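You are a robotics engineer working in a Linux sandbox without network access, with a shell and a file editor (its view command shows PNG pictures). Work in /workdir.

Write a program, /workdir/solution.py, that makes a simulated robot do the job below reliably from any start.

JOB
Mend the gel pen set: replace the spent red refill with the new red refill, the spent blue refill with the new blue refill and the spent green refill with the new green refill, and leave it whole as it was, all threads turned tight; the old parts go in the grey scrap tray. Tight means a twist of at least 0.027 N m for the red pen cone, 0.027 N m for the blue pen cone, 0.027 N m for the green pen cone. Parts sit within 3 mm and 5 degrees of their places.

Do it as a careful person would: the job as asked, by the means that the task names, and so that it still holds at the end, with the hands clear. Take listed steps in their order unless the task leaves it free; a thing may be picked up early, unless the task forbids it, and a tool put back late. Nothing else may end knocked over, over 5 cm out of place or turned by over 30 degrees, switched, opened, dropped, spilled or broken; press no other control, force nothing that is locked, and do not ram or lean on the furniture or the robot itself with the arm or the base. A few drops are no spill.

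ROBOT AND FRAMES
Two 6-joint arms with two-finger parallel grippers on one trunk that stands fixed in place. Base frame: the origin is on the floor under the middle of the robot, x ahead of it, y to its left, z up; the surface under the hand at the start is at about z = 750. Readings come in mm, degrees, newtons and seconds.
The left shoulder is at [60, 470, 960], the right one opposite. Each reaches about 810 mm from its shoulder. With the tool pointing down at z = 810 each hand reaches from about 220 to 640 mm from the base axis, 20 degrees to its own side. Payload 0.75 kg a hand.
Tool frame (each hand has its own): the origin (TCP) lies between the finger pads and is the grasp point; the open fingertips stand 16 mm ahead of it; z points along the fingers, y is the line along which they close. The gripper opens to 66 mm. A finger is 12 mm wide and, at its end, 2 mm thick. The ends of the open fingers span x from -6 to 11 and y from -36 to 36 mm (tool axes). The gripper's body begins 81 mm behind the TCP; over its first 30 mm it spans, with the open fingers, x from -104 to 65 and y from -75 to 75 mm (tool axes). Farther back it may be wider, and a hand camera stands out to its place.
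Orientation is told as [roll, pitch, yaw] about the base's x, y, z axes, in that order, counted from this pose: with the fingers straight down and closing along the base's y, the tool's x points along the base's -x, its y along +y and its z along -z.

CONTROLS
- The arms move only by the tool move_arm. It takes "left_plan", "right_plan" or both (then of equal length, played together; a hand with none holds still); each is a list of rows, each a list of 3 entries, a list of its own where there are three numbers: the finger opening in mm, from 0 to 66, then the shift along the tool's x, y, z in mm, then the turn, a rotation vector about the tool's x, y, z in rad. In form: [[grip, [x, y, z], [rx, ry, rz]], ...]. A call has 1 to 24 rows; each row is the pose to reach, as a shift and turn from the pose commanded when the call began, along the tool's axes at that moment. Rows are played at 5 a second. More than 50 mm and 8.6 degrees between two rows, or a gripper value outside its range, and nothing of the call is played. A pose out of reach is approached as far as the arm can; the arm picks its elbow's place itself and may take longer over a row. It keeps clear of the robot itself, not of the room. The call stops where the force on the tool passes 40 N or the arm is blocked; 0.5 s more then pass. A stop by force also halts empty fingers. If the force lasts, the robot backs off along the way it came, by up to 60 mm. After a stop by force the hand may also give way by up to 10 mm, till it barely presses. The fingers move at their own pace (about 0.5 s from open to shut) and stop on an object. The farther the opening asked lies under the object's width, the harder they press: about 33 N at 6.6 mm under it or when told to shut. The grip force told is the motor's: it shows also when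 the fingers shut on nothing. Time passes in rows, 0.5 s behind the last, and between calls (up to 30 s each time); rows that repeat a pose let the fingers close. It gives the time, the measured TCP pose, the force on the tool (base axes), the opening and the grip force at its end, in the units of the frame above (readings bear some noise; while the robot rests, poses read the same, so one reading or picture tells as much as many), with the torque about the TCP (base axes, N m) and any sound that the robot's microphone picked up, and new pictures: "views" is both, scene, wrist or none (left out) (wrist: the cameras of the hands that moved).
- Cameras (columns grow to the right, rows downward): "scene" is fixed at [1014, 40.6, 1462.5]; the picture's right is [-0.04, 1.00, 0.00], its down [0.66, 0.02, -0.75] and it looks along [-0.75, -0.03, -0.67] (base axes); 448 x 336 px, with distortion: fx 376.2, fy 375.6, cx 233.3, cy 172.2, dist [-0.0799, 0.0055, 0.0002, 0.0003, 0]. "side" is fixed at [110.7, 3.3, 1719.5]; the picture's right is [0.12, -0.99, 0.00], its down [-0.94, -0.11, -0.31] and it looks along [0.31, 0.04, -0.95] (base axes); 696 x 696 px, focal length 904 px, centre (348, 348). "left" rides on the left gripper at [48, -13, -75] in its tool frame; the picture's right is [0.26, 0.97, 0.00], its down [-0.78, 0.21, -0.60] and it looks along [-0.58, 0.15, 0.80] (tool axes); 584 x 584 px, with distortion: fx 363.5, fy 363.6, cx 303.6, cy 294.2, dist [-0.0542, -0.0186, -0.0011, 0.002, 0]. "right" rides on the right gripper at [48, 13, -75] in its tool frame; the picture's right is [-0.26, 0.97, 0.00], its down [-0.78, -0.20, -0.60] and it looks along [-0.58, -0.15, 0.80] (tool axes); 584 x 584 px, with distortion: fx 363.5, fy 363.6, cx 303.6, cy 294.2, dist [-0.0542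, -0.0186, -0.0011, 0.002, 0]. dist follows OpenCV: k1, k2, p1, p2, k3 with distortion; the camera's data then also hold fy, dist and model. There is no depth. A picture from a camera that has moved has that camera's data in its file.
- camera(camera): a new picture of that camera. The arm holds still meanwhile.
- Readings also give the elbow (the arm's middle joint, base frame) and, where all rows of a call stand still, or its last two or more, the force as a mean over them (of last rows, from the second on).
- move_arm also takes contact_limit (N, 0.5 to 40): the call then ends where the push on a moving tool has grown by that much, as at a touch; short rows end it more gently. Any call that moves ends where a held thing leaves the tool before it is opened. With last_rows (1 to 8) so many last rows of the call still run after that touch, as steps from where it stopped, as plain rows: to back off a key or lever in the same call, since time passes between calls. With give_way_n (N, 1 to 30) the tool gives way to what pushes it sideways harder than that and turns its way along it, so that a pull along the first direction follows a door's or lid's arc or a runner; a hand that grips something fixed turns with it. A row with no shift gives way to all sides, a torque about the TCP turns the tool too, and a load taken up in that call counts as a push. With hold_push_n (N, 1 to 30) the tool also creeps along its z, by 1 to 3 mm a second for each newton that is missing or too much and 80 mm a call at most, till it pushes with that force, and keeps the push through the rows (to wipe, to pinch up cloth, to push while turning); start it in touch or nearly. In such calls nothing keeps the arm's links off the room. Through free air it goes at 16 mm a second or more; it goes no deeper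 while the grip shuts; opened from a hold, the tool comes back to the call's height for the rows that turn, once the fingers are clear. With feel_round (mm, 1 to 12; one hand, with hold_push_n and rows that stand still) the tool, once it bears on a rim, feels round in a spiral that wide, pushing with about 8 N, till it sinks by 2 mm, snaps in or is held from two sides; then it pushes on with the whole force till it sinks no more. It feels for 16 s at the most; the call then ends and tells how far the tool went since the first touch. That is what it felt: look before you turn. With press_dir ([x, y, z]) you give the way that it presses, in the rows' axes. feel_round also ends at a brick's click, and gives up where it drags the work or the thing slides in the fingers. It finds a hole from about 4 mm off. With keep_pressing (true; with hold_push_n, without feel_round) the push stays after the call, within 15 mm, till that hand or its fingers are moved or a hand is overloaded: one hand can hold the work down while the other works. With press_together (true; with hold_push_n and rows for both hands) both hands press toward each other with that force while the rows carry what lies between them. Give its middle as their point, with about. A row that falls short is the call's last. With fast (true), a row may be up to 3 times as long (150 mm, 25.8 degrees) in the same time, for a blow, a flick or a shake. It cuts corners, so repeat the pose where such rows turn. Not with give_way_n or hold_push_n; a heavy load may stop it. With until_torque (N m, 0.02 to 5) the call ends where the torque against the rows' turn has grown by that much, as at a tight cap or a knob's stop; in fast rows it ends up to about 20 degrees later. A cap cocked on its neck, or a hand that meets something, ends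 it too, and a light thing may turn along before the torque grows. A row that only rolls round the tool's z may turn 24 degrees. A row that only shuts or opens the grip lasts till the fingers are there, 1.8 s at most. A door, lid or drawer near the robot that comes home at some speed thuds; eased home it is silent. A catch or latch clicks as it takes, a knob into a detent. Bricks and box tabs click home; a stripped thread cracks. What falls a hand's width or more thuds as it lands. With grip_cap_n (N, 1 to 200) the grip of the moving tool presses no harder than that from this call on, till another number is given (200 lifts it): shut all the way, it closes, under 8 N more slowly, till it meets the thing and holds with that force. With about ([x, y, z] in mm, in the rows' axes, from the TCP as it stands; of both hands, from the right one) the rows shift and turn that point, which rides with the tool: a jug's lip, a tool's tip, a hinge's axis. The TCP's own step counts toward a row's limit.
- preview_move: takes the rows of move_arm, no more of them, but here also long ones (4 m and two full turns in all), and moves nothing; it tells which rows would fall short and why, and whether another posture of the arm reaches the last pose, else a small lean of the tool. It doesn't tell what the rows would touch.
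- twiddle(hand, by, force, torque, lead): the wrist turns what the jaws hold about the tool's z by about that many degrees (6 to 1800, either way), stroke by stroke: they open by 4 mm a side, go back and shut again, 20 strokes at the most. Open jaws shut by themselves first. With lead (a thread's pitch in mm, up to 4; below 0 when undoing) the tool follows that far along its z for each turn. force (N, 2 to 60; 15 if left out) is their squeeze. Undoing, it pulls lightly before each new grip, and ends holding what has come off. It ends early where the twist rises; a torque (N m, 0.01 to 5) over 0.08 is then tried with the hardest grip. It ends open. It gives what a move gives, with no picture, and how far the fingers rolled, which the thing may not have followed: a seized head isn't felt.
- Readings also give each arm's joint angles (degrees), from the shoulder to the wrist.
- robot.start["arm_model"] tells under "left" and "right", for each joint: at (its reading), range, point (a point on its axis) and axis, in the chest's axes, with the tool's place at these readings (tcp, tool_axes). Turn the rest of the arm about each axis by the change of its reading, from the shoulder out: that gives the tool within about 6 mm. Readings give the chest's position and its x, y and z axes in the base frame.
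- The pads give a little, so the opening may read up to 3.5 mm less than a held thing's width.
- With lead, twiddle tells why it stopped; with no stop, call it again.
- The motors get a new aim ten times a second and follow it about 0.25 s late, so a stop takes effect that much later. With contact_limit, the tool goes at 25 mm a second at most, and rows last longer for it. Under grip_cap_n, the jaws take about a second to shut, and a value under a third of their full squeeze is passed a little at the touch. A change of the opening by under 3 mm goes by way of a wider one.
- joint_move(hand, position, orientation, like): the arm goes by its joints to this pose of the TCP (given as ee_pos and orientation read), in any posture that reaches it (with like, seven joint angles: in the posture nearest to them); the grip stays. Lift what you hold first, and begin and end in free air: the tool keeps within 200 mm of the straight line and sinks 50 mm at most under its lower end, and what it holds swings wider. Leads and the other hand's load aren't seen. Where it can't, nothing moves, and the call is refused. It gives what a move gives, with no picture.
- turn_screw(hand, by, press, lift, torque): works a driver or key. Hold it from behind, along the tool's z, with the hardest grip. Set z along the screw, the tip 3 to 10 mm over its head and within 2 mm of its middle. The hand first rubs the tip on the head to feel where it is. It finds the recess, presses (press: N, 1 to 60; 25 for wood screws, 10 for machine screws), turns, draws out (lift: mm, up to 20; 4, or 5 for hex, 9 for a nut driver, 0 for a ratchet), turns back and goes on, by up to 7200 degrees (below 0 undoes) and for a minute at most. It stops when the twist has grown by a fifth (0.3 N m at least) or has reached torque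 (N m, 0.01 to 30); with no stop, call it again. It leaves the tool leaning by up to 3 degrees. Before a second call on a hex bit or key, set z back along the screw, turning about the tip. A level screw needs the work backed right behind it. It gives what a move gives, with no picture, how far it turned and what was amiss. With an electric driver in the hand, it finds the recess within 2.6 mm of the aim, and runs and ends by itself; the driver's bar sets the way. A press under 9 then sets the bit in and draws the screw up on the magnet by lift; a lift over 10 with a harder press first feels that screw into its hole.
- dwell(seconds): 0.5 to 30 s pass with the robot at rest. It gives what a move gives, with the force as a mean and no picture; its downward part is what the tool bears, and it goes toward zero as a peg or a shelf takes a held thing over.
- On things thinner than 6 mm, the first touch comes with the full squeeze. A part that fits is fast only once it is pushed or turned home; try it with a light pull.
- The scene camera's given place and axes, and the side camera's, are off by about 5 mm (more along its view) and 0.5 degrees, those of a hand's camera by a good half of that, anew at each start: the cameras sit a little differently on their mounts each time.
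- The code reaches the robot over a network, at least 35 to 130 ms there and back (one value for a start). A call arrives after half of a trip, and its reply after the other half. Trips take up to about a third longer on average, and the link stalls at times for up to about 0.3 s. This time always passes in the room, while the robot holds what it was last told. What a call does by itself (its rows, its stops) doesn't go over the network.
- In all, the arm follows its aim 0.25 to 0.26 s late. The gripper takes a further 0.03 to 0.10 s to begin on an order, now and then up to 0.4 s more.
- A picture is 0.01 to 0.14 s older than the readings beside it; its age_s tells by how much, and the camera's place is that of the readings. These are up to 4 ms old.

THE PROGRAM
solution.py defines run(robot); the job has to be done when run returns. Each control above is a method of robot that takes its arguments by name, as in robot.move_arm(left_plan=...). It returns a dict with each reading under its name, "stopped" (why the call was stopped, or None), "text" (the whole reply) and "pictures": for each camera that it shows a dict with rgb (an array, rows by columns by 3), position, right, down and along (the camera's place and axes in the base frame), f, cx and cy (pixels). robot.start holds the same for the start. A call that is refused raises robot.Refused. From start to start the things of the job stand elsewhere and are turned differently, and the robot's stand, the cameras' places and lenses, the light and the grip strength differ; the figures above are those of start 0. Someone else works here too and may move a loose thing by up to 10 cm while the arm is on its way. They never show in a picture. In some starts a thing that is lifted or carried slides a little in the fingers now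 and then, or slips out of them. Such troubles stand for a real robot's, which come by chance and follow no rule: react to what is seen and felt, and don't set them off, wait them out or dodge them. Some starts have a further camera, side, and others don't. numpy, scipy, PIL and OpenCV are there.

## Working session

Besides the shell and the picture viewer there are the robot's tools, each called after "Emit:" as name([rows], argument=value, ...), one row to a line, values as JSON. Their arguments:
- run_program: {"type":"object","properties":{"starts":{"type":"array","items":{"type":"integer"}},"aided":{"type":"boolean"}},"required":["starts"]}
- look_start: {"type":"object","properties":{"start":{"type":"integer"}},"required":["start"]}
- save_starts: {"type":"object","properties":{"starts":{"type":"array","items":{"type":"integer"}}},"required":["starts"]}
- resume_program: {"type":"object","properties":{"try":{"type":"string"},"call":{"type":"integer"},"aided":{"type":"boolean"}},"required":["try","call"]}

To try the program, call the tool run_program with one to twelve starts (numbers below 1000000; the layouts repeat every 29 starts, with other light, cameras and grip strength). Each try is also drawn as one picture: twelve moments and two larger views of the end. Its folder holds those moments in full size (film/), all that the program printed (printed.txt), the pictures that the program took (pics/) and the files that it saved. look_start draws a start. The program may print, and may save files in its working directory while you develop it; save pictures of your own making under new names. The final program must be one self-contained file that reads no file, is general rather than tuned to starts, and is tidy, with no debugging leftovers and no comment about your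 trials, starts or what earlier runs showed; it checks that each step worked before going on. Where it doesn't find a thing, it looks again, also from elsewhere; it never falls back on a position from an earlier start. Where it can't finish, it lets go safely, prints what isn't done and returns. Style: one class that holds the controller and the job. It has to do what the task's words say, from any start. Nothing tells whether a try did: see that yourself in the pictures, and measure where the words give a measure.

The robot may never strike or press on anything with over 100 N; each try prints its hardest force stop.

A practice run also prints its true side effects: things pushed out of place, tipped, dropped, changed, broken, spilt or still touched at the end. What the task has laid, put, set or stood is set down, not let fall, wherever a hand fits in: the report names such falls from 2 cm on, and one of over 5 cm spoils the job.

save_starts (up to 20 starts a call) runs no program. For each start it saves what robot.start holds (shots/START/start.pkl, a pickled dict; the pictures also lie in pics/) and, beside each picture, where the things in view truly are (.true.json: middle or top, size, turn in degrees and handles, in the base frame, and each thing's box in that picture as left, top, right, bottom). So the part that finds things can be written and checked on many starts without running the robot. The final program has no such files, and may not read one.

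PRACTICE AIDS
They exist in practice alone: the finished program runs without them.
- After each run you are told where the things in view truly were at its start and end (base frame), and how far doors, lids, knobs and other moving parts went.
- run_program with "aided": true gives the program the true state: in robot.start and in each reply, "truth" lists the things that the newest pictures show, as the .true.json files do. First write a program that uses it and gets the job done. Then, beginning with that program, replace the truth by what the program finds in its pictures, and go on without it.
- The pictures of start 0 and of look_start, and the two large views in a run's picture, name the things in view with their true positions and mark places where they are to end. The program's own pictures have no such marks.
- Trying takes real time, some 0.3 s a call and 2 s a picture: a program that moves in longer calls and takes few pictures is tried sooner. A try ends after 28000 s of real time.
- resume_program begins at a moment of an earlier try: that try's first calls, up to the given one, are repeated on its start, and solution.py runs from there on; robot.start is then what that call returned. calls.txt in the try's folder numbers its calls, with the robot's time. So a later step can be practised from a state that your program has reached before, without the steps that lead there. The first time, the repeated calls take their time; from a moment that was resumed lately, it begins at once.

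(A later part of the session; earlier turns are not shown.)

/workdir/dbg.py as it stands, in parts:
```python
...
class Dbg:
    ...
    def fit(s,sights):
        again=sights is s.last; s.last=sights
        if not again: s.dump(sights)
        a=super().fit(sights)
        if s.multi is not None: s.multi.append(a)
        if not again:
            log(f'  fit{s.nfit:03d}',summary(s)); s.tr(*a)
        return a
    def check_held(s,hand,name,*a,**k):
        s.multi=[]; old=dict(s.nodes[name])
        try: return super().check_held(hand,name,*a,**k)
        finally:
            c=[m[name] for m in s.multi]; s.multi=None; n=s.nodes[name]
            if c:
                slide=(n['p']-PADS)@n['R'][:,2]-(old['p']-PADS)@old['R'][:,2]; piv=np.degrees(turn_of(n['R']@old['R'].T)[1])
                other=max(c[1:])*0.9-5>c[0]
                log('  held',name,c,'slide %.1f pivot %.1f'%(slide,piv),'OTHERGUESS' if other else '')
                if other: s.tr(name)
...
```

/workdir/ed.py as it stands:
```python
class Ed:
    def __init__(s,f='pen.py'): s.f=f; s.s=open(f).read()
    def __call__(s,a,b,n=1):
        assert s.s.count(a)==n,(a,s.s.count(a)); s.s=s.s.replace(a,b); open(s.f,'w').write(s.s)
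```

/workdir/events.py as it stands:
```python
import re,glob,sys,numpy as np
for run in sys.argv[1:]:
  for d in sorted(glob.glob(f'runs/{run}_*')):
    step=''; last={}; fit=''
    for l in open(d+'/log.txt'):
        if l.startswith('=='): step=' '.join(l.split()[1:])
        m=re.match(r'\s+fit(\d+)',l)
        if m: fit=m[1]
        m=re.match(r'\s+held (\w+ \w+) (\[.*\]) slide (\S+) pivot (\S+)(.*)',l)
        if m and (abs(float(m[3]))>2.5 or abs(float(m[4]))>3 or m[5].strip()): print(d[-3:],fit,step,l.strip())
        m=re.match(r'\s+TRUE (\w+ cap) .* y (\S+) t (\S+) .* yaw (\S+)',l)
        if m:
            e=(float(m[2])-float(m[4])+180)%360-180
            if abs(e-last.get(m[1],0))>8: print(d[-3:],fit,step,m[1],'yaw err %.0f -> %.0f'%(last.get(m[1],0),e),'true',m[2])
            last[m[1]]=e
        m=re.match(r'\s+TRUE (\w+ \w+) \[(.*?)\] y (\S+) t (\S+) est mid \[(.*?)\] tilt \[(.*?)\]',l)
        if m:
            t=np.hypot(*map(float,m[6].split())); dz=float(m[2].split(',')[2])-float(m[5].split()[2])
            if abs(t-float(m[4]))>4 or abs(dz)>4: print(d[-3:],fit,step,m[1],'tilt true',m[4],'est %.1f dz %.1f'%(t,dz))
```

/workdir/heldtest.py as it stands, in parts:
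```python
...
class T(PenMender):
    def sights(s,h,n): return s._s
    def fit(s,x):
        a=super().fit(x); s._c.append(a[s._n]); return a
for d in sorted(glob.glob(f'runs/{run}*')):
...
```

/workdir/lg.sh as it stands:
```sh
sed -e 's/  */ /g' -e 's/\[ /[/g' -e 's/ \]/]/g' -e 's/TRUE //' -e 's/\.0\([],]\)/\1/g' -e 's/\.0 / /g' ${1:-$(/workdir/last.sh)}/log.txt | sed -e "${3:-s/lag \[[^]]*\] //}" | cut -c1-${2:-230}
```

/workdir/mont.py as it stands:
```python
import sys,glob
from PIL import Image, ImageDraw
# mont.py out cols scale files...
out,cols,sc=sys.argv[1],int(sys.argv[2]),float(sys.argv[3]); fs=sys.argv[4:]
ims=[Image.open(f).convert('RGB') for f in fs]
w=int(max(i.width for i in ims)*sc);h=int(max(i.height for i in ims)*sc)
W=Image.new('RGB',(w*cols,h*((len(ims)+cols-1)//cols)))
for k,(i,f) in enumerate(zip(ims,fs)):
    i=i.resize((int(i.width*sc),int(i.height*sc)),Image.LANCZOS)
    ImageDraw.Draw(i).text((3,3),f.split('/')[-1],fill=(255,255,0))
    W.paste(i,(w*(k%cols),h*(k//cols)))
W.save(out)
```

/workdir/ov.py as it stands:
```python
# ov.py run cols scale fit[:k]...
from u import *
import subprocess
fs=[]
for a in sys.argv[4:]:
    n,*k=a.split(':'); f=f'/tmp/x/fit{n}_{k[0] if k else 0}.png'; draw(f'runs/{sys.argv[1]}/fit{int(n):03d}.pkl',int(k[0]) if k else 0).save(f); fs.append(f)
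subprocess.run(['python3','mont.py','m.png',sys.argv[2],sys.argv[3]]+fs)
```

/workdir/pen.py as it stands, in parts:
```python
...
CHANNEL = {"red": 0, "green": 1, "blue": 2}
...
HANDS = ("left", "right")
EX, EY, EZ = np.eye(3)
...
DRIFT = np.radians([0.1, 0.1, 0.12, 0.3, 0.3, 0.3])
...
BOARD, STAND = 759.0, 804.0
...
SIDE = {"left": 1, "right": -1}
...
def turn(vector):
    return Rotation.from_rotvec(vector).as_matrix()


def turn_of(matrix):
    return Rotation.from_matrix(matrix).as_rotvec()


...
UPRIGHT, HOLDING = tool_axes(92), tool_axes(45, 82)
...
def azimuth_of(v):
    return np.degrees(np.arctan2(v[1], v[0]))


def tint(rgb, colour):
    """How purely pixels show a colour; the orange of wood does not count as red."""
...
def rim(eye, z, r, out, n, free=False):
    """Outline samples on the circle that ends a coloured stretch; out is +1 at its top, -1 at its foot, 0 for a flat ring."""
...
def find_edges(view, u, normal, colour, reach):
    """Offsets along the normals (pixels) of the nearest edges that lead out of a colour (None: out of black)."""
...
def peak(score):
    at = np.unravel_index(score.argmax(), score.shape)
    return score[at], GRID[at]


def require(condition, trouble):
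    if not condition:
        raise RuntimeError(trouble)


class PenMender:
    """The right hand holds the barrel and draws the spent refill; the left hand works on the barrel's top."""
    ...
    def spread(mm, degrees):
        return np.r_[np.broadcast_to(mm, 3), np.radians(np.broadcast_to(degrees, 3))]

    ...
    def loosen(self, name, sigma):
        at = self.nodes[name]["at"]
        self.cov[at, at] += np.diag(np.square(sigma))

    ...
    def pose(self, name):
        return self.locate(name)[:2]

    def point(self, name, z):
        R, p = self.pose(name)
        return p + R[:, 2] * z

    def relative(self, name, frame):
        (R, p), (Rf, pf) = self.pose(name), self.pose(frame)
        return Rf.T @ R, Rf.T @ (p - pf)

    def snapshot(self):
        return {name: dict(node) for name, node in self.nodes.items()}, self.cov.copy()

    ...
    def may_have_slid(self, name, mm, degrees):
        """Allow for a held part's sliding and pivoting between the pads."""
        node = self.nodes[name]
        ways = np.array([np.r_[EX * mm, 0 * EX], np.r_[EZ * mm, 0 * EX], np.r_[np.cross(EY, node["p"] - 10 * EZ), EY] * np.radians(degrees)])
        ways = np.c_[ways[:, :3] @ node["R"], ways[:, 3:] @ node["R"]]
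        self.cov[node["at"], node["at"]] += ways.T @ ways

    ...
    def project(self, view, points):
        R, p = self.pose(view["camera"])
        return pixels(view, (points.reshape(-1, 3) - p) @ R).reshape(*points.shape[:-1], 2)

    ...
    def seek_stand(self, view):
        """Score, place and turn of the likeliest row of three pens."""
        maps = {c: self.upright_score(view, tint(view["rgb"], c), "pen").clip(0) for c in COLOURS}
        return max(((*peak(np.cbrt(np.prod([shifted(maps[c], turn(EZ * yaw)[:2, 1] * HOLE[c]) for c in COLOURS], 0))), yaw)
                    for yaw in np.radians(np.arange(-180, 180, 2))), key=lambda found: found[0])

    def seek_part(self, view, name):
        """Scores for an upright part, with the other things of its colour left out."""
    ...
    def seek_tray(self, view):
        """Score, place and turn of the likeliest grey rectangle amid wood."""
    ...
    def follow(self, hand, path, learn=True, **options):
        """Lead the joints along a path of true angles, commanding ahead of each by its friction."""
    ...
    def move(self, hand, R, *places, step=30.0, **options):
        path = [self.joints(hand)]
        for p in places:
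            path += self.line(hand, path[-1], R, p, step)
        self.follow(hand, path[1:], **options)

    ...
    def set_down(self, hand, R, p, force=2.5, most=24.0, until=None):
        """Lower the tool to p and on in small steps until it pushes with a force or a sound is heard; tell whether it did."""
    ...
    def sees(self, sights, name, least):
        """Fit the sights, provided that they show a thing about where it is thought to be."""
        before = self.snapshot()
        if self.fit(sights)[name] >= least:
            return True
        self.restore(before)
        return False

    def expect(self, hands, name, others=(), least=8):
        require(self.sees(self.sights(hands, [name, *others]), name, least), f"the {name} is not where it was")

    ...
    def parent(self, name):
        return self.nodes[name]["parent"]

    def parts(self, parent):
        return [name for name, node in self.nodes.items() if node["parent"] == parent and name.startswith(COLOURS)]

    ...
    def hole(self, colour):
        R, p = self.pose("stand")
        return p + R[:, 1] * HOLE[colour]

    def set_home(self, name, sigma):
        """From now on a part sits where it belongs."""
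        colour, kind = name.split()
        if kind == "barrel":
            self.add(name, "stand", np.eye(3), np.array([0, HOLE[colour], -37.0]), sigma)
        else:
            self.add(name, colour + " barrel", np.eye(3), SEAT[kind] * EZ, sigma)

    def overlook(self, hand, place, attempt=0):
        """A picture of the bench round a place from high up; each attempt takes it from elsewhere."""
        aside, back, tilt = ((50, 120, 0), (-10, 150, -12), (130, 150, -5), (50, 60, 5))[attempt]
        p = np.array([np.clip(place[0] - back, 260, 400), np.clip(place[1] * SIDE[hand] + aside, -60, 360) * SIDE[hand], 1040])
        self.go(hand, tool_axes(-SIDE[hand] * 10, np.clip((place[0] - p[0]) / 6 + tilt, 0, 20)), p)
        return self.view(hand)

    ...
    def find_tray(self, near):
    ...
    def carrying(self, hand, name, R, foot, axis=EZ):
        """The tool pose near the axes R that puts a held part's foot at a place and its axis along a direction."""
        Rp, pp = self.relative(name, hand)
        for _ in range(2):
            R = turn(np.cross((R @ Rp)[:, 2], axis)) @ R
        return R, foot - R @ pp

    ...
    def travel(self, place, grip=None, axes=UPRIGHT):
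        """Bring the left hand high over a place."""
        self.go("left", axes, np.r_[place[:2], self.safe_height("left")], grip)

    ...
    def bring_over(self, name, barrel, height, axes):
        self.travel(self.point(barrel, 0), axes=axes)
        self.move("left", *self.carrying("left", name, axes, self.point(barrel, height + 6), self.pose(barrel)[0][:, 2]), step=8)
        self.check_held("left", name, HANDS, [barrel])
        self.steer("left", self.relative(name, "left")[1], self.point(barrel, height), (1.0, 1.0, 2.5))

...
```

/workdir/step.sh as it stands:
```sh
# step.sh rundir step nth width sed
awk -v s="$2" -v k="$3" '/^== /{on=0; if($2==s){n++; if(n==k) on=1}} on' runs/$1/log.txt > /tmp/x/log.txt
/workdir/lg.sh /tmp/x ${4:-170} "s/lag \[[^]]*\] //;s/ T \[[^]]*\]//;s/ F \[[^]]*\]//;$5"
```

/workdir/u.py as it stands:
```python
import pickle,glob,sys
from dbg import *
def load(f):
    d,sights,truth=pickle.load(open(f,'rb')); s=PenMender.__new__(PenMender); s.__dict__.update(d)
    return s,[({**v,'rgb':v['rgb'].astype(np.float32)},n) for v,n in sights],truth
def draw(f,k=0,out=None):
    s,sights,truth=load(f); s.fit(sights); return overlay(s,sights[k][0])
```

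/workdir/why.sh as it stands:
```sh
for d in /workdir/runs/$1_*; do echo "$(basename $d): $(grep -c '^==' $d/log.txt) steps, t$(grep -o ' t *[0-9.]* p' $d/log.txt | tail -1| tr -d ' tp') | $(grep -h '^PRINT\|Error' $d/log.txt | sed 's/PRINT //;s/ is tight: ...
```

View /workdir/m.png

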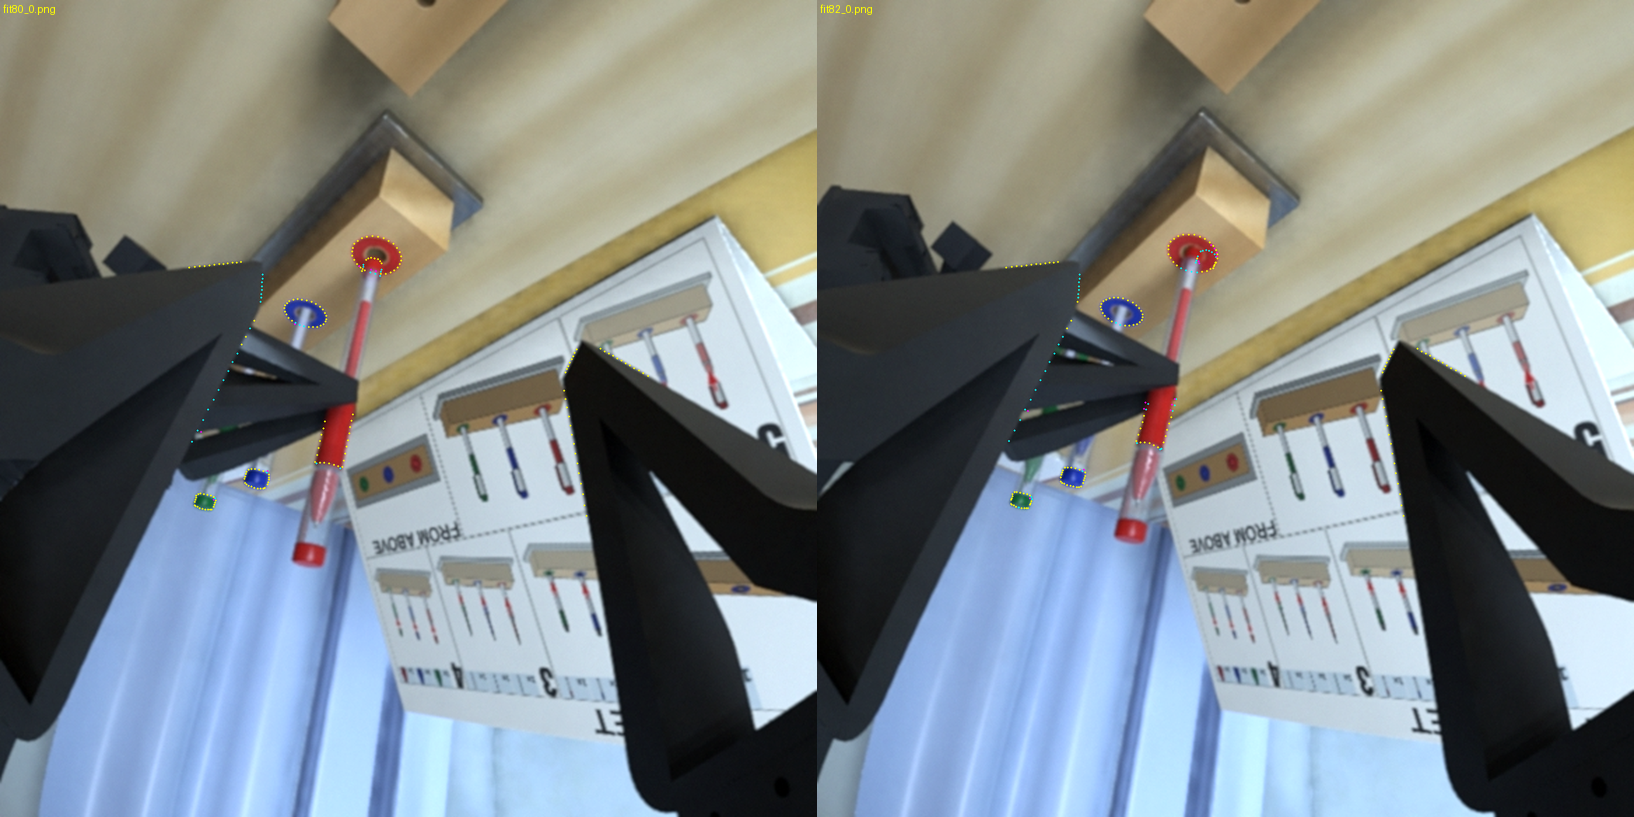

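```bash
cd /workdir && python ov.py 034_start125 2 0.5 177:0 178:0 && python ov.py 034_start148 2 0.5 176:0 && python mont.py m.png 3 0.55 /tmp/x/fit177_0.png /tmp/x/fit178_0.png /tmp/x/fit176_0.png; python - <<'E'
from u import *
for n in (177,178):
    s,sights,t=load(f'runs/034_start125/fit{n}.pkl'); print(np.degrees(s.arm['left']['q']),np.degrees(s.nodes['left']['dq']),s.pose('stand')[1],s.pose('left')[1], np.sqrt(np.diag(s.cov))[s.nodes['stand']['at']])
E
```

```text
[-55.14  40.13  54.55   0.33  61.98   8.73] [ 0.8  -0.45  0.37 -2.84 -0.39 -2.39] [459.91 -70.48 803.97] [413.5  -35.82 946.38] [1.7  1.73 0.15 0.   0.   0.01]
[-55.14  40.13  54.55   0.33  61.98   8.73] [ 0.82 -0.43  0.46 -2.84 -0.41 -2.71] [459.91 -72.11 803.97] [413.56 -35.45 945.53] [0.85 0.75 0.15 0.   0.   0.01]
```

View /workdir/m.png

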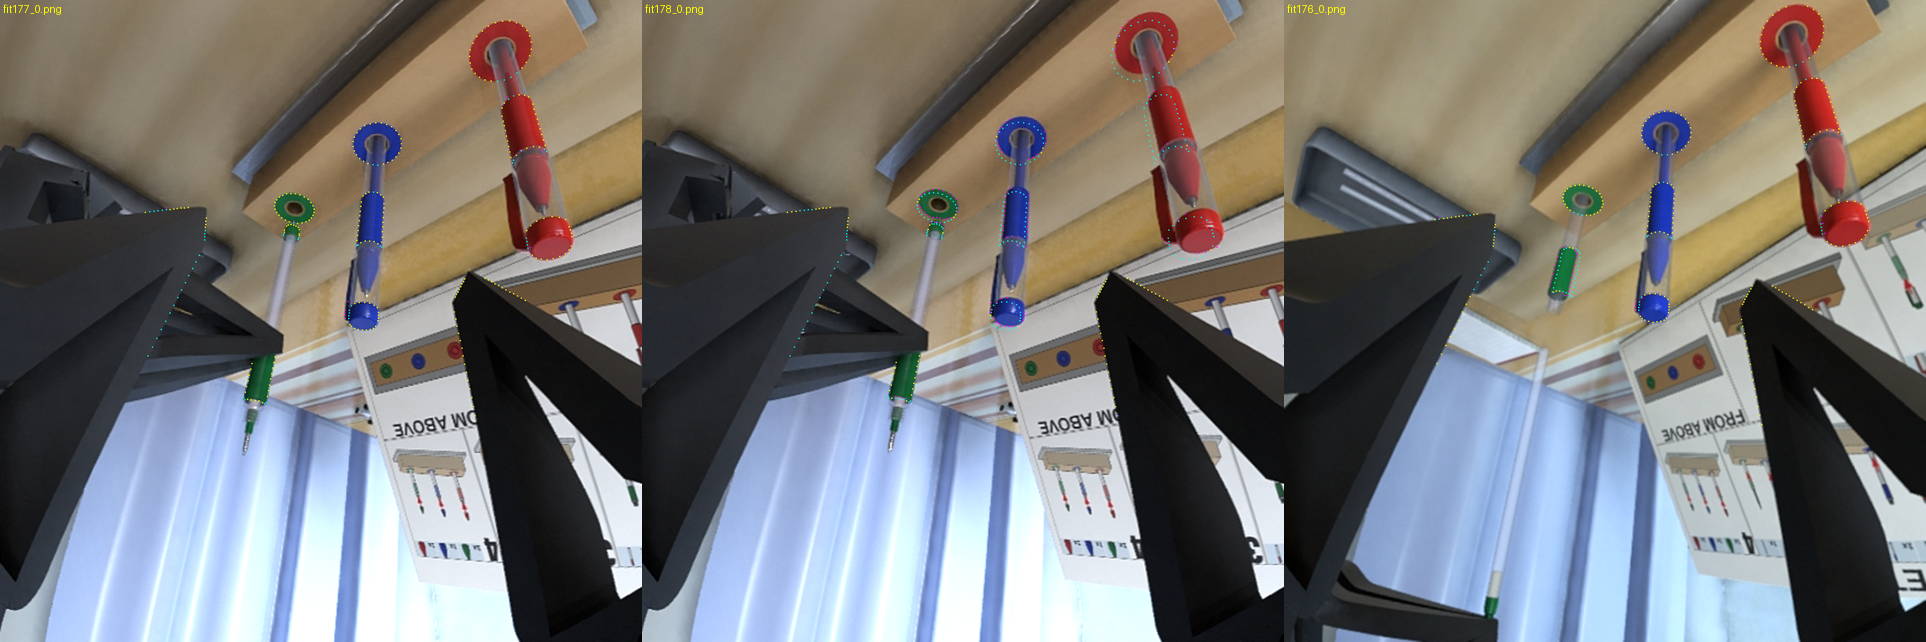

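```bash
cd /workdir && grep -n "^86[0-3] \|^859 \|^858 " runs/034_start125/calls.txt | cut -c1-200; python - <<'E'
import json,glob,numpy as np,pickle
from PIL import Image
d,s,t=pickle.load(open('runs/034_start125/fit177.pkl','rb')); a=s[0][0]['rgb']
fs=sorted(glob.glob('runs/034_start125/pics/*_left.png'),key=lambda f:int(f.split('/')[-1].split('_')[0]))
for i,f in enumerate(fs):
    b=np.array(Image.open(f).convert('RGB'))
    if b.shape==a.shape and np.abs(b.astype(int)-a).mean()<1:
        for g in fs[i:i+3]:
            j=json.load(open(g[:-4]+'.json')); print(g,{k:j[k] for k in j if k in('position','along','age_s','t')})
E
grep "^859 \|^863 \|^864 " runs/034_start125/log.txt | cut -c1-200
```

```text
858:858 885.0 s move_arm
859:859 890.4 s move_arm
860:860 890.4 s camera
861:861 890.5 s camera
862:862 892.0 s camera
863:863 893.2 s move_arm
runs/034_start125/pics/917_left.png {'position': [366.1, 22.3, 991.6], 'along': [0.5461, -0.6716, -0.5008], 'age_s': 0.129}
runs/034_start125/pics/919_left.png {'position': [366.4, 21.9, 991.6], 'along': [0.5462, -0.6722, -0.4999], 'age_s': 0.107}
runs/034_start125/pics/923_left.png {'position': [265.5, -20.2, 1085.1], 'along': [0.8526, 0.0038, -0.5227], 'age_s': 0.111}
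859 swing  l t 890.4 p [413.5 -35.8 946.4] lag [ 0.   0.6 -0.6 -0.2 -0.3  0.6] F [-7.8 11.6 -1.2] T [0.0, -0.02, 0.03] B -1.6 w 66.0 0.1  
863 fingersl t 893.2 p [414.6 -36.3 945.4] lag [ 0.1 -0.2  0.1  0.1  0.   0.1] F [ 1.1 -2.7  1.2] T [0.02, -0.12, 0.01] B 1.4 w 66.0 0.1  
864 swing  l t 898.6 p [ 299.6  260.  1012. ] lag [ 0.3 -0.2 -0.3  0.3  0.8  0.3] F [ 5.9 -5.8  1.5] T [-0.23, -0.09, 0.01] B 0.8 w 66.0 0.1  
```

```bash
cd /workdir && cp pen.py pen_034.py && python - <<'E'
from ed import Ed
rep=Ed()
rep('VIVID = {"red": 0.35, "green": 0.22, "blue": 0.3}','VIVID = {"red": 0.35, "green": 0.21, "blue": 0.3}')
rep('CHANNEL = {"red": 0, "green": 1, "blue": 2}\n','')
rep('''    """How purely pixels show a colour; the orange of wood does not count as red."""
    k = CHANNEL[colour]
    excess = rgb[..., k] - np.maximum(rgb[..., (k + 1) % 3], rgb[..., (k + 2) % 3])
    if colour == "red":
        excess = np.maximum(excess - np.maximum(rgb[..., 1] - rgb[..., 2], 0), np.minimum(excess, 0))
''','''    """How purely pixels show a colour. The orange of wood does not count as red; a bluish green counts as green."""
    r, g, b = np.moveaxis(rgb, -1, 0)
    if colour == "red":
        excess = r - np.maximum(b, 2 * g - b)
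    elif colour == "green":
        excess = g - np.maximum(r, 0.45 * r + 0.55 * b)
    else:
        excess = b - np.maximum(r, g)
''')
# ring lock
rep('''            out.append((rows, *find_edges(view, u, normal, colour, reach), normal, u))
''','''            offset, found = find_edges(view, u, normal, colour, reach)
            if name.endswith("barrel") and self.parent(name) in HANDS:
                ring = self.project(view, self.hole(colour) + rim(EX, 0, RING, 0, 120)[:, :3])
                found &= np.linalg.norm((u + offset[:, None] * normal)[:, None] - ring, axis=2).min(1) > 2.5
            out.append((rows, offset, found, normal, u))
''')
rep('rim(eye - y * EY, 0, 12.8, 0, 28)','rim(eye - y * EY, 0, RING, 0, 28)')
rep('BOARD, STAND = 759.0, 804.0','BOARD, STAND, RING = 759.0, 804.0, 12.8')
# settle
rep('''            path.append(q)
        self.follow(hand, path, **options)
''','''            path.append(q)
        self.follow(hand, path + [q, q], **options)
''')
# second look
rep('''    def expect(self, hands, name, others=(), least=8):
        require(self.sees(self.sights(hands, [name, *others]), name, least), f"the {name} is not where it was")
''','''    def expect(self, hands, name, others=(), least=8):
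        """Insist that a thing is seen about where it is thought to be; a second look allows for more error in the arms."""
        for _ in range(2):
            if self.sees(self.sights(hands, [name, *others]), name, least):
                return
            for hand in hands:
                self.loosen(hand, 1.5 * DRIFT)
        raise RuntimeError(f"the {name} is not where it was")
''')
rep('''        sights = self.sights(hands, [name, *others])
        self.may_have_slid(name, 1.0, 1.0)
''','''        whole = [name] + self.top(name)
        sights = self.sights(hands, whole + list(others))
        self.may_have_slid(name, 1.0, 1.0)
        self.loosen(name, self.spread(0, [0, 0, 8 * name.endswith("cap")]))
''')
rep('''            agree = self.fit(sights)[name]
            agree -= (5 + 0.1 * agree) * bool(slide or pivot)
''','''            agree = sum(count for part, count in self.fit(sights).items() if part in whole)
            agree -= (5 + 0.1 * agree) * bool(slide or pivot)
''')
rep('''    def landmarks(self):
        barrels = self.parts("stand")
        return ["stand"] + barrels + [name for barrel in barrels for name in self.parts(barrel) if name.endswith("cap")]
''','''    def top(self, barrel):
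        """The cap on a barrel, as a list that is empty when there is none."""
        return [name for name in self.parts(barrel) if name.endswith("cap")]

    def landmarks(self):
        return ["stand"] + [name for barrel in self.parts("stand") for name in [barrel] + self.top(barrel)]
''')
rep('''            require(self.set_down("right", *self.carrying("right", barrel, HOLDING, self.work)), f"the {barrel} does not reach the board")
            self.may_have_slid(barrel, max(0.3, abs(self.point(barrel, 0)[2] - BOARD) - 2), 0.3)
            self.standing = barrel
            self.travel(self.work, None if self.parts("left") else 22)
            self.check_held("right", barrel, HANDS, [name for name in self.parts(barrel) if name.endswith("cap")], 8)
            if self.pose(barrel)[0][2, 2] > np.cos(np.radians(3)):
                break
''','''            if self.set_down("right", *self.carrying("right", barrel, HOLDING, self.work)):
                self.may_have_slid(barrel, max(0.3, abs(self.point(barrel, 0)[2] - BOARD) - 2), 0.3)
                self.standing = barrel
            self.travel(self.work, None if self.parts("left") else 22)
            self.check_held("right", barrel, HANDS, least=6)
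            if self.standing and self.pose(barrel)[0][2, 2] > np.cos(np.radians(3)):
                break
        require(self.standing, f"the {barrel} does not reach the board")
''')
rep('''        for attempt in range(3):
            self.standing = None
''','''        for _ in range(3):
            self.standing = None
''')
rep('''        self.expect(["left"], barrel, self.landmarks())
        self.move("right", R, p + 155 * EZ''','''        self.set_home(barrel, self.spread([0.7, 0.7, 0.1], [1.0, 1.0, 0]))
        self.expect(["left"], barrel, self.landmarks())
        self.move("right", R, p + 155 * EZ''')
# lookouts
rep('''    def overlook(self, hand, place, attempt=0):
        """A picture of the bench round a place from high up; each attempt takes it from elsewhere."""
        aside, back, tilt = ((50, 120, 0), (-10, 150, -12), (130, 150, -5), (50, 60, 5))[attempt]
''','''    def overlook(self, hand, place, aside=50, back=120, tilt=0):
        """A picture of the bench round a place from high up."""
''')
rep('''    def find_stand(self, hand, near, moved):
        for attempt in range(4):
            view, before = self.overlook(hand, near, attempt), self.snapshot()
''','''    def lookouts(self, hand, near):
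        """Pictures of the bench round a place, each from elsewhere; then of all the bench that the hand can overlook."""
        for shift in ((50, 120, 0), (-10, 150, -12), (130, 190, -25), (50, 60, 5)):
            yield self.overlook(hand, near, *shift)
        for y in (-100, 40, 180, 320):
            yield self.overlook(hand, (400, SIDE[hand] * y), tilt=-15)

    def find_stand(self, hand, near, moved):
        for view in self.lookouts(hand, near):
            before = self.snapshot()
''')
rep('''        for attempt in range(4):
            view = self.overlook("left", near, attempt)
''','''        for view in self.lookouts("left", near):
''')
rep('''        for attempt in range(4):
            view = self.overlook("right", near, attempt)
''','''        for view in self.lookouts("right", near):
''')
rep('''        self.find_tray(self.seek_tray(scene)[1])
''','''        self.find_tray(tray)
''')
rep('''        scene = self.view("scene", self.robot.start)
        score, place, yaw = self.seek_stand(scene)
''','''        views = {camera: self.view(camera, self.robot.start) for camera in self.robot.start["pictures"]}
        tray = max(map(self.seek_tray, views.values()), key=lambda found: found[0])[1]
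        score, place, yaw = self.seek_stand(views["scene"])
''')
# clip
rep('''        clip = self.pose(barrel)[0].T @ UPRIGHT @ self.relative(cap, "left")[0][:, 0]
        axes = turn(EZ * np.radians(np.clip(-azimuth_of(clip), -25, 25))) @ UPRIGHT
        self.bring_over(cap, barrel, 136, axes)
''','''        axes = self.clip_axes(colour)
        self.bring_over(cap, barrel, 136, axes)
        if np.linalg.norm(turn_of(axes.T @ self.clip_axes(colour))) > 0.07:
            axes = self.clip_axes(colour)
            self.bring_over(cap, barrel, 136, axes)
''')
rep('''    def cap_on(self, colour):
''','''    def clip_axes(self, colour):
        """Axes of the left tool that turn the held cap's clip to where it was on the barrel."""
        clip = self.pose(colour + " barrel")[0].T @ UPRIGHT @ self.relative(colour + " cap", "left")[0][:, 0]
        return turn(EZ * np.radians(np.clip(-azimuth_of(clip), -40, 25))) @ UPRIGHT

    def cap_on(self, colour):
''')
E
python - <<'E'
import numpy as np, pen, pen_034
x=np.random.rand(1000,3)*255
print([np.abs(pen.tint(x,c)-pen_034.tint(x,c)).max() for c in pen.COLOURS])
E
sed -i 's/c=\[m\[name\] for m in s.multi\]/c=[sum(v for k,v in m.items() if k in [name]+s.top(name)) for m in s.multi]/' dbg.py
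cat > seektest.py <<'E'
from u import *
import re,pen_034
for d in sorted(glob.glob('runs/034*')):
    out=[]
    for n in range(1,8):
        s,sights,t=load(f'{d}/fit{n:03d}.pkl'); v,names=sights[0]
        if 'stand' in names:
            a=s.seek_stand(v); new=pen.tint; pen.tint=pen_034.tint; b=s.seek_stand(v); pen.tint=new
            out.append('stand %.2f/%.2f %s'%(a[0],b[0],a[1]-b[1]))
        if names==['green refill']:
            a=peak(s.seek_part(v,names[0])); new=pen.tint; pen.tint=pen_034.tint; b=peak(s.seek_part(v,names[0])); pen.tint=new
            out.append('refill %.2f/%.2f %s'%(a[0],b[0],a[1]-b[1]))
    print(d[-3:],*out)
class R: pass
o=[]
for d in sorted(glob.glob('shots/*')):
    r=R(); r.start=pickle.load(open(d+'/start.pkl','rb')); s=PenMender(r); v=s.view('scene',r.start)
    a=s.seek_stand(v); new=pen.tint; pen.tint=pen_034.tint; b=s.seek_stand(v); pen.tint=new; o.append('%.2f/%.2f:%d'%(a[0],b[0],np.abs(a[1]-b[1]).max()))
print(*o)
E
python seektest.py
```

```text
[np.float64(2.220446049250313e-16), np.float64(0.0), np.float64(0.42653916675224457)]
118 stand 0.45/0.44 [0. 0.] refill 0.45/0.45 [0. 0.] stand 0.42/0.40 [0. 0.]
120 stand 0.40/0.39 [0. 0.] refill 0.42/0.42 [0. 0.] stand 0.41/0.40 [0. 0.]
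122 stand 0.40/0.39 [0. 0.] refill 0.42/0.42 [0. 0.] stand 0.41/0.40 [0. 0.]
124 stand 0.39/0.37 [0. 0.] refill 0.41/0.40 [0. 0.] stand 0.43/0.41 [0. 0.]
125 stand 0.31/0.31 [0. 0.] refill 0.44/0.43 [0. 0.] stand 0.38/0.37 [0. 0.]
145 stand 0.40/0.38 [0. 0.] refill 0.44/0.43 [0. 0.] stand 0.40/0.39 [0. 0.]
146 stand 0.41/0.39 [0. 0.] refill 0.44/0.44 [2. 0.] stand 0.45/0.44 [0. 0.]
148 stand 0.45/0.43 [0. 0.] refill 0.42/0.42 [0. 0.] stand 0.44/0.43 [0. 0.]
150 stand 0.45/0.43 [0. 0.] refill 0.46/0.45 [0. 0.] stand 0.40/0.39 [0. 0.]
152 stand 0.36/0.35 [0. 0.] refill 0.40/0.40 [0. 0.] stand 0.42/0.40 [0. 2.]
155 stand 0.37/0.36 [0. 0.] refill 0.39/0.39 [0. 0.] stand 0.40/0.38 [0. 0.]
157 stand 0.36/0.34 [0. 0.] refill 0.45/0.43 [0. 0.] stand 0.41/0.39 [0. 0.]
0.42/0.42:0 0.44/0.44:0 0.46/0.45:0 0.48/0.46:0 0.44/0.44:0 0.45/0.45:0 0.43/0.42:0 0.44/0.44:0 0.47/0.44:0 0.48/0.46:0 0.46/0.45:0 0.47/0.47:0 0.48/0.45:0 0.42/0.42:0 0.40/0.39:0 0.44/0.44:0 0.43/0.41:0 0.49/0.45:0 0.44/0.43:0 0.46/0.45:0 0.46/0.43:0 0.45/0.44:0 0.46/0.45:0 0.47/0.46:0 0.40/0.40:2 0.48/0.46:2 0.44/0.43:0 0.47/0.45:0 0.38/0.35:0
```

```bash
cd /workdir && cat > peck.sh <<'E'
# peck.sh rundir step nth : condensed view
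./step.sh $1 $2 $3 150 | grep "TRUE\|miss\|held\|sink\|fit" | awk '/sink/{last=$0;next} {if(last){print last; last=""} print}' | sed 's/est mid//;s/TRUE//;s/  */ /g'
E
bash peck.sh 034_start152 insert 2 | head -64
```

```text
 fit120 L:brefi 42/44 L:bbarr 20/44 R:brefi 27/45 R:bbarr 15/20
 held blue refill [69, 68, 69, 71, 47, 69, 69, 70, 69] slide 0.1 pivot -0.3 
 fit121 L:brefi 43/45 L:bbarr 21/44 R:brefi 28/45 R:bbarr 16/20
 miss [-0.3 0.7 -5.5] steps 4
 fit122 L:brefi 42/44 L:bbarr 22/44 R:brefi 31/45 R:bbarr 17/20
 miss [-0.5 1.2 -5.6] steps 0
557 sink l t 596.1 p [331.2 66.9 1003.5] B 3.6 w 3.5 27 
 fit123 L:brefi 42/44 L:bbarr 21/44 R:brefi 30/45 R:bbarr 17/20
 held blue refill [72, 63, 75, 73, 52, 75, 73, 75, 73] slide 0.3 pivot -0.1 
 fit124 L:brefi 42/45 L:bbarr 21/44 R:brefi 26/45 R:bbarr 18/20
 miss [-0.6 0.5 -3.] steps 8
 fit125 L:brefi 41/44 L:bbarr 23/44 R:brefi 30/45 R:bbarr 17/20
 miss [-0.5 0.4 -3.6] steps 0
577 sink l t 609.1 p [330.9 68.7 997.6] B 6.3 w 3.5 26.8 
 fit126 L:brefi 40/42 L:bbarr 25/44 R:brefi 28/45 R:bbarr 19/20
 held blue refill [69, 62, 59, 71, 50, 69, 70, 68, 68] slide 0.4 pivot -0 
 fit127 L:brefi 42/44 L:bbarr 24/44 R:brefi 21/30 R:bbarr 18/20
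 miss [-0.4 0.5 -5.1] steps 4
 fit128 L:brefi 42/44 L:bbarr 23/44 R:brefi 32/44 R:bbarr 17/20
 miss [-0.3 0.4 -5.1] steps 0
593 sink l t 619.1 p [334.3 67.6 997.1] B 5.4 w 4.2 27.2 
 fit129 L:brefi 45/47 L:bbarr 23/44 R:brefi 33/45 R:bbarr 19/20
 held blue refill [78, 63, 78, 77, 55, 79, 78, 78, 78] slide 0.1 pivot 0 
 fit130 L:brefi 45/47 L:bbarr 23/44 R:brefi 30/45 R:bbarr 19/21
 miss [-0.7 1.1 -5.2] steps 2
 fit131 L:brefi 45/47 L:bbarr 19/43 R:brefi 29/45 R:bbarr 17/21
 miss [-0.9 1. -5.1] steps 1
607 sink l t 627.2 p [333.4 69.2 996.8] B 4.7 w 4.2 27 
 fit132 L:brefi 42/45 L:bbarr 23/43 R:brefi 25/44 R:bbarr 17/21
 held blue refill [67, 57, 68, 69, 47, 68, 69, 67, 67] slide 0.4 pivot -0.1 
 fit133 L:brefi 45/47 L:bbarr 22/43 R:brefi 21/30 R:bbarr 17/21
 miss [-0.4 0.2 -4.7] steps 1
 fit134 L:brefi 45/47 L:bbarr 23/44 R:brefi 29/45 R:bbarr 18/22
 miss [-0.6 0.1 -4.3] steps 0
620 sink l t 634.8 p [334.9 69.2 990.2] B -2 w 4.2 26.6 
 fit135 L:brefi 36/41 L:bbarr 24/43 R:brefi 36/44 R:bbarr 18/22
 held blue refill [74, 64, 67, 75, 58, 75, 75, 74, 73] slide 0.5 pivot -0.5 
 fit136 L:brefi 26/28 L:bbarr 25/42 R:brefi 24/29 R:bbarr 18/22
 held blue refill [50, 45, 45, 47, 45, 51, 50, 50, 50] slide -0.4 pivot 0.9 
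 fit137 L:brefi 13/17 L:bbarr 25/42 R:brefi 12/23 R:bbarr 18/22
 held blue refill [25, 20, 19, 18, 20, 26, 25, 25, 22] slide 0.1 pivot -0.2 
 fit138 L:brefi 6/17 L:bbarr 27/42 R:brefi 13/26 R:bbarr 17/23
```

```bash
cd /workdir && sed -i 's/s._c.append(a\[s._n\])/s._c.append(sum(v for k,v in a.items() if k in [s._n]+s.top(s._n)))/; s/    def sights(s,h,n): return s._s/    def sights(s,h,n): return [(v,list(dict.fromkeys(names+[x for x in n if v["camera"][0]=="l"]))) for v,names in s._s]/' heldtest.py && OMP_NUM_THREADS=1 python heldtest.py 034_start124 barrel | head -42 | cut -c1-110
```

```text
t124 011 to_work red barrel  -1.0  -1.3 [49, 35, 49, 49, 43, 50, 49, 49, 19]
t124 017 to_work red barrel  -0.1  -0.0 [35, 15, 35, 35, 27, 31, 36, 35, 36]
t124 027 put_bac red barrel   0.4  -0.9 [55, 22, 55, 55, 40, 54, 55, 55, 55]
t124 031 put_bac red barrel   0.7  -0.1 [26, 5, 27, 14, 13, 16, 26, 16, 16]
t124 034 put_bac red barrel  -0.1   0.3 [17, 5, 18, 17, 13, 14, 17, 16, 16]
t124 035 put_bac red barrel  -0.7   1.3 [14, 6, 17, 14, 10, 10, 14, 16, 16]
t124 044 to_work red barrel  -1.2  -0.2 [32, 14, 33, 32, 28, 34, 32, 33, 32]
t124 069 to_work red barrel  -0.1  -0.1 [32, 18, 32, 32, 25, 21, 32, 32, 30]
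t124 078 put_bac red barrel   0.4  -0.3 [81, 16, 81, 80, 80, 81, 81, 81, 79]
t124 082 put_bac red barrel  -0.0   0.3 [50, 6, 50, 50, 39, 50, 50, 50, 19]
t124 085 put_bac red barrel   0.1   0.4 [50, 7, 50, 51, 51, 50, 50, 50, 19]
t124 088 put_bac red barrel  -0.2   4.4 [46, 7, 49, 46, 13, 19, 17, 46, 47]
t124 091 put_bac red barrel  -0.1   0.4 [47, 6, 48, 48, 14, 48, 48, 47, 20]
t124 094 put_bac red barrel   0.2  -0.4 [49, 6, 48, 48, 48, 23, 49, 47, 47]
t124 097 put_bac red barrel  -0.1  -4.4 [50, 7, 50, 49, 15, 50, 50, 16, 18]
t124 100 put_bac red barrel   0.2   0.2 [48, 6, 49, 49, 49, 47, 47, 49, 18]
t124 103 put_bac red barrel  -0.3   0.3 [42, 8, 42, 42, 13, 42, 42, 41, 41]
t124 104 put_bac red barrel  -0.7   1.1 [43, 8, 44, 43, 21, 41, 42, 44, 44]
t124 108 to_work blue barrel  -0.8   0.5 [55, 35, 56, 55, 46, 50, 55, 55, 39]
t124 114 to_work blue barrel  -0.1   0.6 [42, 18, 41, 41, 32, 41, 41, 42, 42]
t124 124 put_bac blue barrel   0.9  -0.6 [61, 17, 60, 61, 53, 61, 61, 61, 61]
t124 128 put_bac blue barrel   0.6   0.1 [22, 7, 23, 24, 10, 24, 24, 17, 15]
t124 131 put_bac blue barrel   0.5   0.4 [30, 7, 30, 27, 9, 14, 30, 16, 14]
t124 134 put_bac blue barrel   0.3   0.2 [22, 7, 20, 22, 13, 13, 15, 20, 18]
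t124 135 put_bac blue barrel   0.1   0.4 [22, 8, 21, 21, 13, 17, 18, 19, 17]
t124 144 to_work blue barrel  -0.2   0.5 [47, 29, 47, 47, 30, 48, 47, 47, 46]
t124 166 to_work blue barrel  -0.0   0.5 [39, 20, 39, 39, 31, 40, 38, 38, 39]
t124 175 put_bac blue barrel   1.3  -0.3 [82, 20, 82, 81, 80, 83, 82, 83, 82]
t124 179 put_bac blue barrel   0.6  -0.2 [43, 17, 43, 43, 18, 42, 43, 43, 43]
t124 180 put_bac blue barrel  -0.7   0.9 [43, 17, 43, 44, 17, 42, 42, 43, 42]
t124 184 to_work green barrel  -0.3  -0.8 [48, 32, 48, 47, 40, 48, 48, 48, 13]
t124 187 to_work green barrel  -0.1  -0.5 [49, 34, 49, 49, 42, 48, 49, 49, 13]
t124 188 to_work green barrel   5.7 -12.6 [11, 13, 15, 44, 22, 44, 44, 10, 10]
t124 205 put_bac green barrel -14.7 -14.9 [8, 52, 53, 7, 3, 52, 9, 10, 8]
t124 211 put_bac green barrel   0.8  -9.1 [52, 6, 54, 53, 51, 51, 53, 55, 20]
t124 215 put_bac green barrel  -0.3   0.2 [40, 2, 40, 40, 9, 30, 41, 31, 31]
t124 217 put_bac green barrel  -0.2   4.8 [41, 2, 43, 42, 11, 15, 15, 42, 43]
t124 220 put_bac green barrel   0.5   0.2 [39, 2, 38, 39, 8, 17, 39, 39, 38]
t124 223 put_bac green barrel  -0.0   0.2 [46, 2, 46, 46, 10, 46, 47, 30, 20]
t124 226 put_bac green barrel  -0.2  -0.4 [36, 2, 36, 36, 7, 36, 36, 37, 37]
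t124 227 put_bac green barrel   0.0  -0.2 [38, 2, 38, 38, 9, 38, 38, 38, 38]
```

```bash
cd /workdir && for r in $(ls runs | cut -d_ -f1 | sort -u); do n=$(ls -d runs/${r}_* | wc -l); c=$(cat runs/${r}_*/calls.txt 2>/dev/null | wc -l); echo -n "$r:$n/$c "; done; echo; grep -il "left the fingers\|leaves the tool\|left the tool\|slipped\|thud" runs/*/log.txt runs/*/printed.txt 2>/dev/null | tr '\n' ' '; python events.py 030 031 032 033 2>/dev/null | grep yaw | cut -c1-100 | head -30
```

```text
003:1/16 004:1/84 005:1/338 006:1/17 007:1/21 008:1/52 009:1/64 010:1/88 011:1/125 012:2/238 013:1/54 014:2/166 015:1/94 016:1/53 017:1/111 018:3/189 019:2/175 020:1/42 021:1/165 022:1/236 023:1/248 024:1/268 025:1/337 026:1/433 027:1/369 028:6/42 029:6/702 030:3/340 031:12/7111 032:3/407 033:2/2209 034:12/11037 
runs/015_start1/log.txt runs/017_start1/log.txt runs/031_start6/log.txt runs/031_start8/log.txt 
```

```bash
cd /workdir && for d in 015_start1 017_start1 031_start6 031_start8; do echo == $d; grep -i -B3 -m1 "left the fingers\|leaves the tool\|left the tool\|slipped\|thud" runs/$d/log.txt | sed 's/lag \[[^]]*\] //;s/ T \[[^]]*\]//;s/ F \[[^]]*\]//' | cut -c1-200; done; bash why.sh 031 | cut -c1-220; ls runs/034_start124 | grep -v "pkl" | head; tail -5 runs/034_start124/printed.txt
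```

```text
== 015_start1
     TRUE red pen barrel [464.0, -2.0, 828.0] yaw -85.0 tilt 2 [767.0, 888.0] est foot [465.41  -0.95 765.96] tilt [-0.1  -0.95]
     TRUE red pen cone [466.0, -3.0, 893.0] yaw 163.0 tilt 3 [883.0, 903.0] est foot [465.22  -2.82 878.95] tilt [-0.1  -0.95]
 79 roll   l t 121.0 p [464.5   5.9 895.9] Tz 0.05 w 16.3 1.1  
 80 stroke l t 122.5 p [467.6   6.9 897.2] Tz 0.03 w 0.0 1.3 stopped in row 1 (left hand): the held thing left the tool; the commanded pose is now the measured one {'stopped in row 1 (left hand)': 'th
== 017_start1
  fit020 ['left', 'right'] red barrel 24/42, red cone 14/39
     TRUE red pen barrel [327.0, 79.0, 826.0] yaw -56.0 tilt 1 [766.0, 887.0] est foot [326.91  80.16 762.01] tilt [-0.92 -0.94]
     TRUE red pen cone [328.0, 79.0, 889.0] yaw -56.0 tilt 1 [879.0, 898.0] est foot [325.23  77.41 876.63] tilt [ 0.78 -1.86]
 76 move   l t  81.0 p [297.9 153.  893.4] Tz 0.04 w 0.2 22.4 stopped in row 5 (left hand): the held thing left the tool; the commanded pose is now the measured one {'the right wrist leant on somethin
== 031_start6
653 roll   l t 664.4 p [331.4  76.  891.7] B -0.3 w 10.4 16.4  
654 roll   l t 665.9 p [330.9  73.9 893.2] B -1.1 w 9.0 18.5  
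655 roll   l t 667.3 p [326.7  69.8 893.6] B -4.4 w 8.9 16.4  
656 roll   l t 669.2 p [319.   62.6 894.6] B -0.9 w 0.2 23.3 stopped in row 2 (left hand): the held thing left the tool; the comman 
== 031_start8
 61 move   l t  64.1 p [329.1  72.3 893. ] B 2.5 w 22.5 0.0  
 62 steer  l t  64.8 p [327.6  73.3 891.5] B 2.6 w 22.5 0.0  
    miss [ 0.6 -0.8  0.4] tilt [-0.1 -0.3] steps 2
 63 roll   l t  67.6 p [324.   67.6 894. ] B 0.1 w 0.2 20.3 stopped in row 9 (left hand): the held thing left the tool; the comman 
031_start1: 46 steps, t1007.5 | 
031_start10: 46 steps, t1170.5 | 
031_start15: 3 steps, t26.2 | 
031_start2: 15 steps, t381.6 | 
031_start20: 46 steps, t1050.8 | 
031_start23: 14 steps, t392.4 | 
031_start3: 46 steps, t1050.5 | 
031_start4: 15 steps, t337.8 | 
031_start5: 46 steps, t1065.5 | 
031_start6: 28 steps, t690.6 | 
031_start8: 5 steps, t67.6 | 
031_start9: 7 steps, t132.9 | 
calls.txt
film
film.png
log.txt
pics
printed.txt
solution.py
Trouble with the green pen: the green barrel does not reach the board.
Trouble with the green pen: the green barrel is not where it was.
The red pen: mended.
The blue pen: mended.
The green pen: the spent refill is not in the tray; the new refill is not in the pen; the cone is not tight; the cap is not snapped on.
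```

```bash
cd /workdir && cat > yawseq.py <<'E'
import re,glob,sys
for run in sys.argv[1:]:
  for d in sorted(glob.glob(f'runs/{run}*')):
    seq={}; step=''
    for l in open(d+'/log.txt'):
        if l.startswith('=='): step=l.split()[1]
        m=re.match(r'\s+TRUE (\w+ (barrel|cone|refill)) .* y (\S+) t',l)
        if m:
            s=seq.setdefault(m[1],[]); y=int(float(m[3]))
            if m[2]=='cone' and step in('uncone','tighten') or m[2]=='cone' and step in ('to_work',): s[:]=s+[] ; continue
            if not s or abs(y-s[-1])>4: s.append(y)
    print(d[-3:],' | '.join(k[0]+k.split()[1][0]+' '+' '.join(map(str,v)) for k,v in seq.items()))
E
python yawseq.py 034
```

```text
118 rb -90 -78 -88 -79 -88 | rc 101 | rr -90 -114 | bb -90 -75 -70 -81 -65 -78 | bc 104 | br -90 -126 | gb -90 -70 -84 -64 -81 | gc 108 | gr -90 -121
120 
122 rb -90 -76 -87 -71 -80 | rc 104 | rr -90 -107 | bb -90 -71 -83 -65 -80 | bc 107 | br -90 -95 -125 | gb -90 -68 -85 -63 -85 | gc 111 | gr -90 -113
124 rb -90 -51 -69 -83 -70 -80 | rc 125 | rr -90 -106 | bb -90 -73 -68 -84 -63 -81 | bc 105 | br -90 -120 -125 | gb -90 -68 -82 -70 -81 | gr -90
125 rb -90 -69 -84 -63 -82 | rc 109 | rr -90 -97 | bb -90 -66 -88 -62 -86 | bc 113 | br -90 -110 | gb -90 -62 -90 -62 -92 | gc 117 | gr -90 -100 -95
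145 rb -90 -61 -75 -68 -56 -62 -75 | rc 118 | rr -90 -106 | bb -90 -72 -86 -67 -82 | bc 105 | br -90 -121 | gb -90 -69 -85 -63 -85 | gc 106 | gr -90 -113
146 
148 rb -90 -76 -87 -71 -81 | rc 104 | rr -90 -107 | bb -90 -72 -86 -68 -82 | bc 105 | br -90 -120 -125 | gb -90 -68 -86 -63 -84 | gc 113 | gr -90 -114
150 rb -90 -76 -86 -68 -77 | rc 102 | rr -90 -108 | bb -90 -72 -67 -83 -64 -80 | bc 109 | br -90 -120 -126 | gb -90 -68 -85 -63 -84 | gc 110 | gr -90 -143
152 rb -90 -76 -87 -69 -79 | rc 101 | rr -90 -107 | bb -90 -71 -84 -66 -82 | bc 107 | br -90 -121 -126 | gb -90 -68 -86 -63 -85 | gc 111 | gr -90 -114 -119
155 rb -90 -77 -88 -71 -80 | rc 102 | rr -90 -108 | bb -90 -73 -68 -84 -66 -81 | bc 107 | br -90 -121 -126 | gb -90 -69 -86 -64 -85 | gc 110 | gr -90 -113
157 rb -90 -77 -87 -70 -79 | rc 103 | rr -90 -106 | bb -90 -72 -85 -67 -81 | bc 105 | br -90 -121 -127 | gb -90 -67 -85 -64 -84 | gc 108 | gr -90 -113
```

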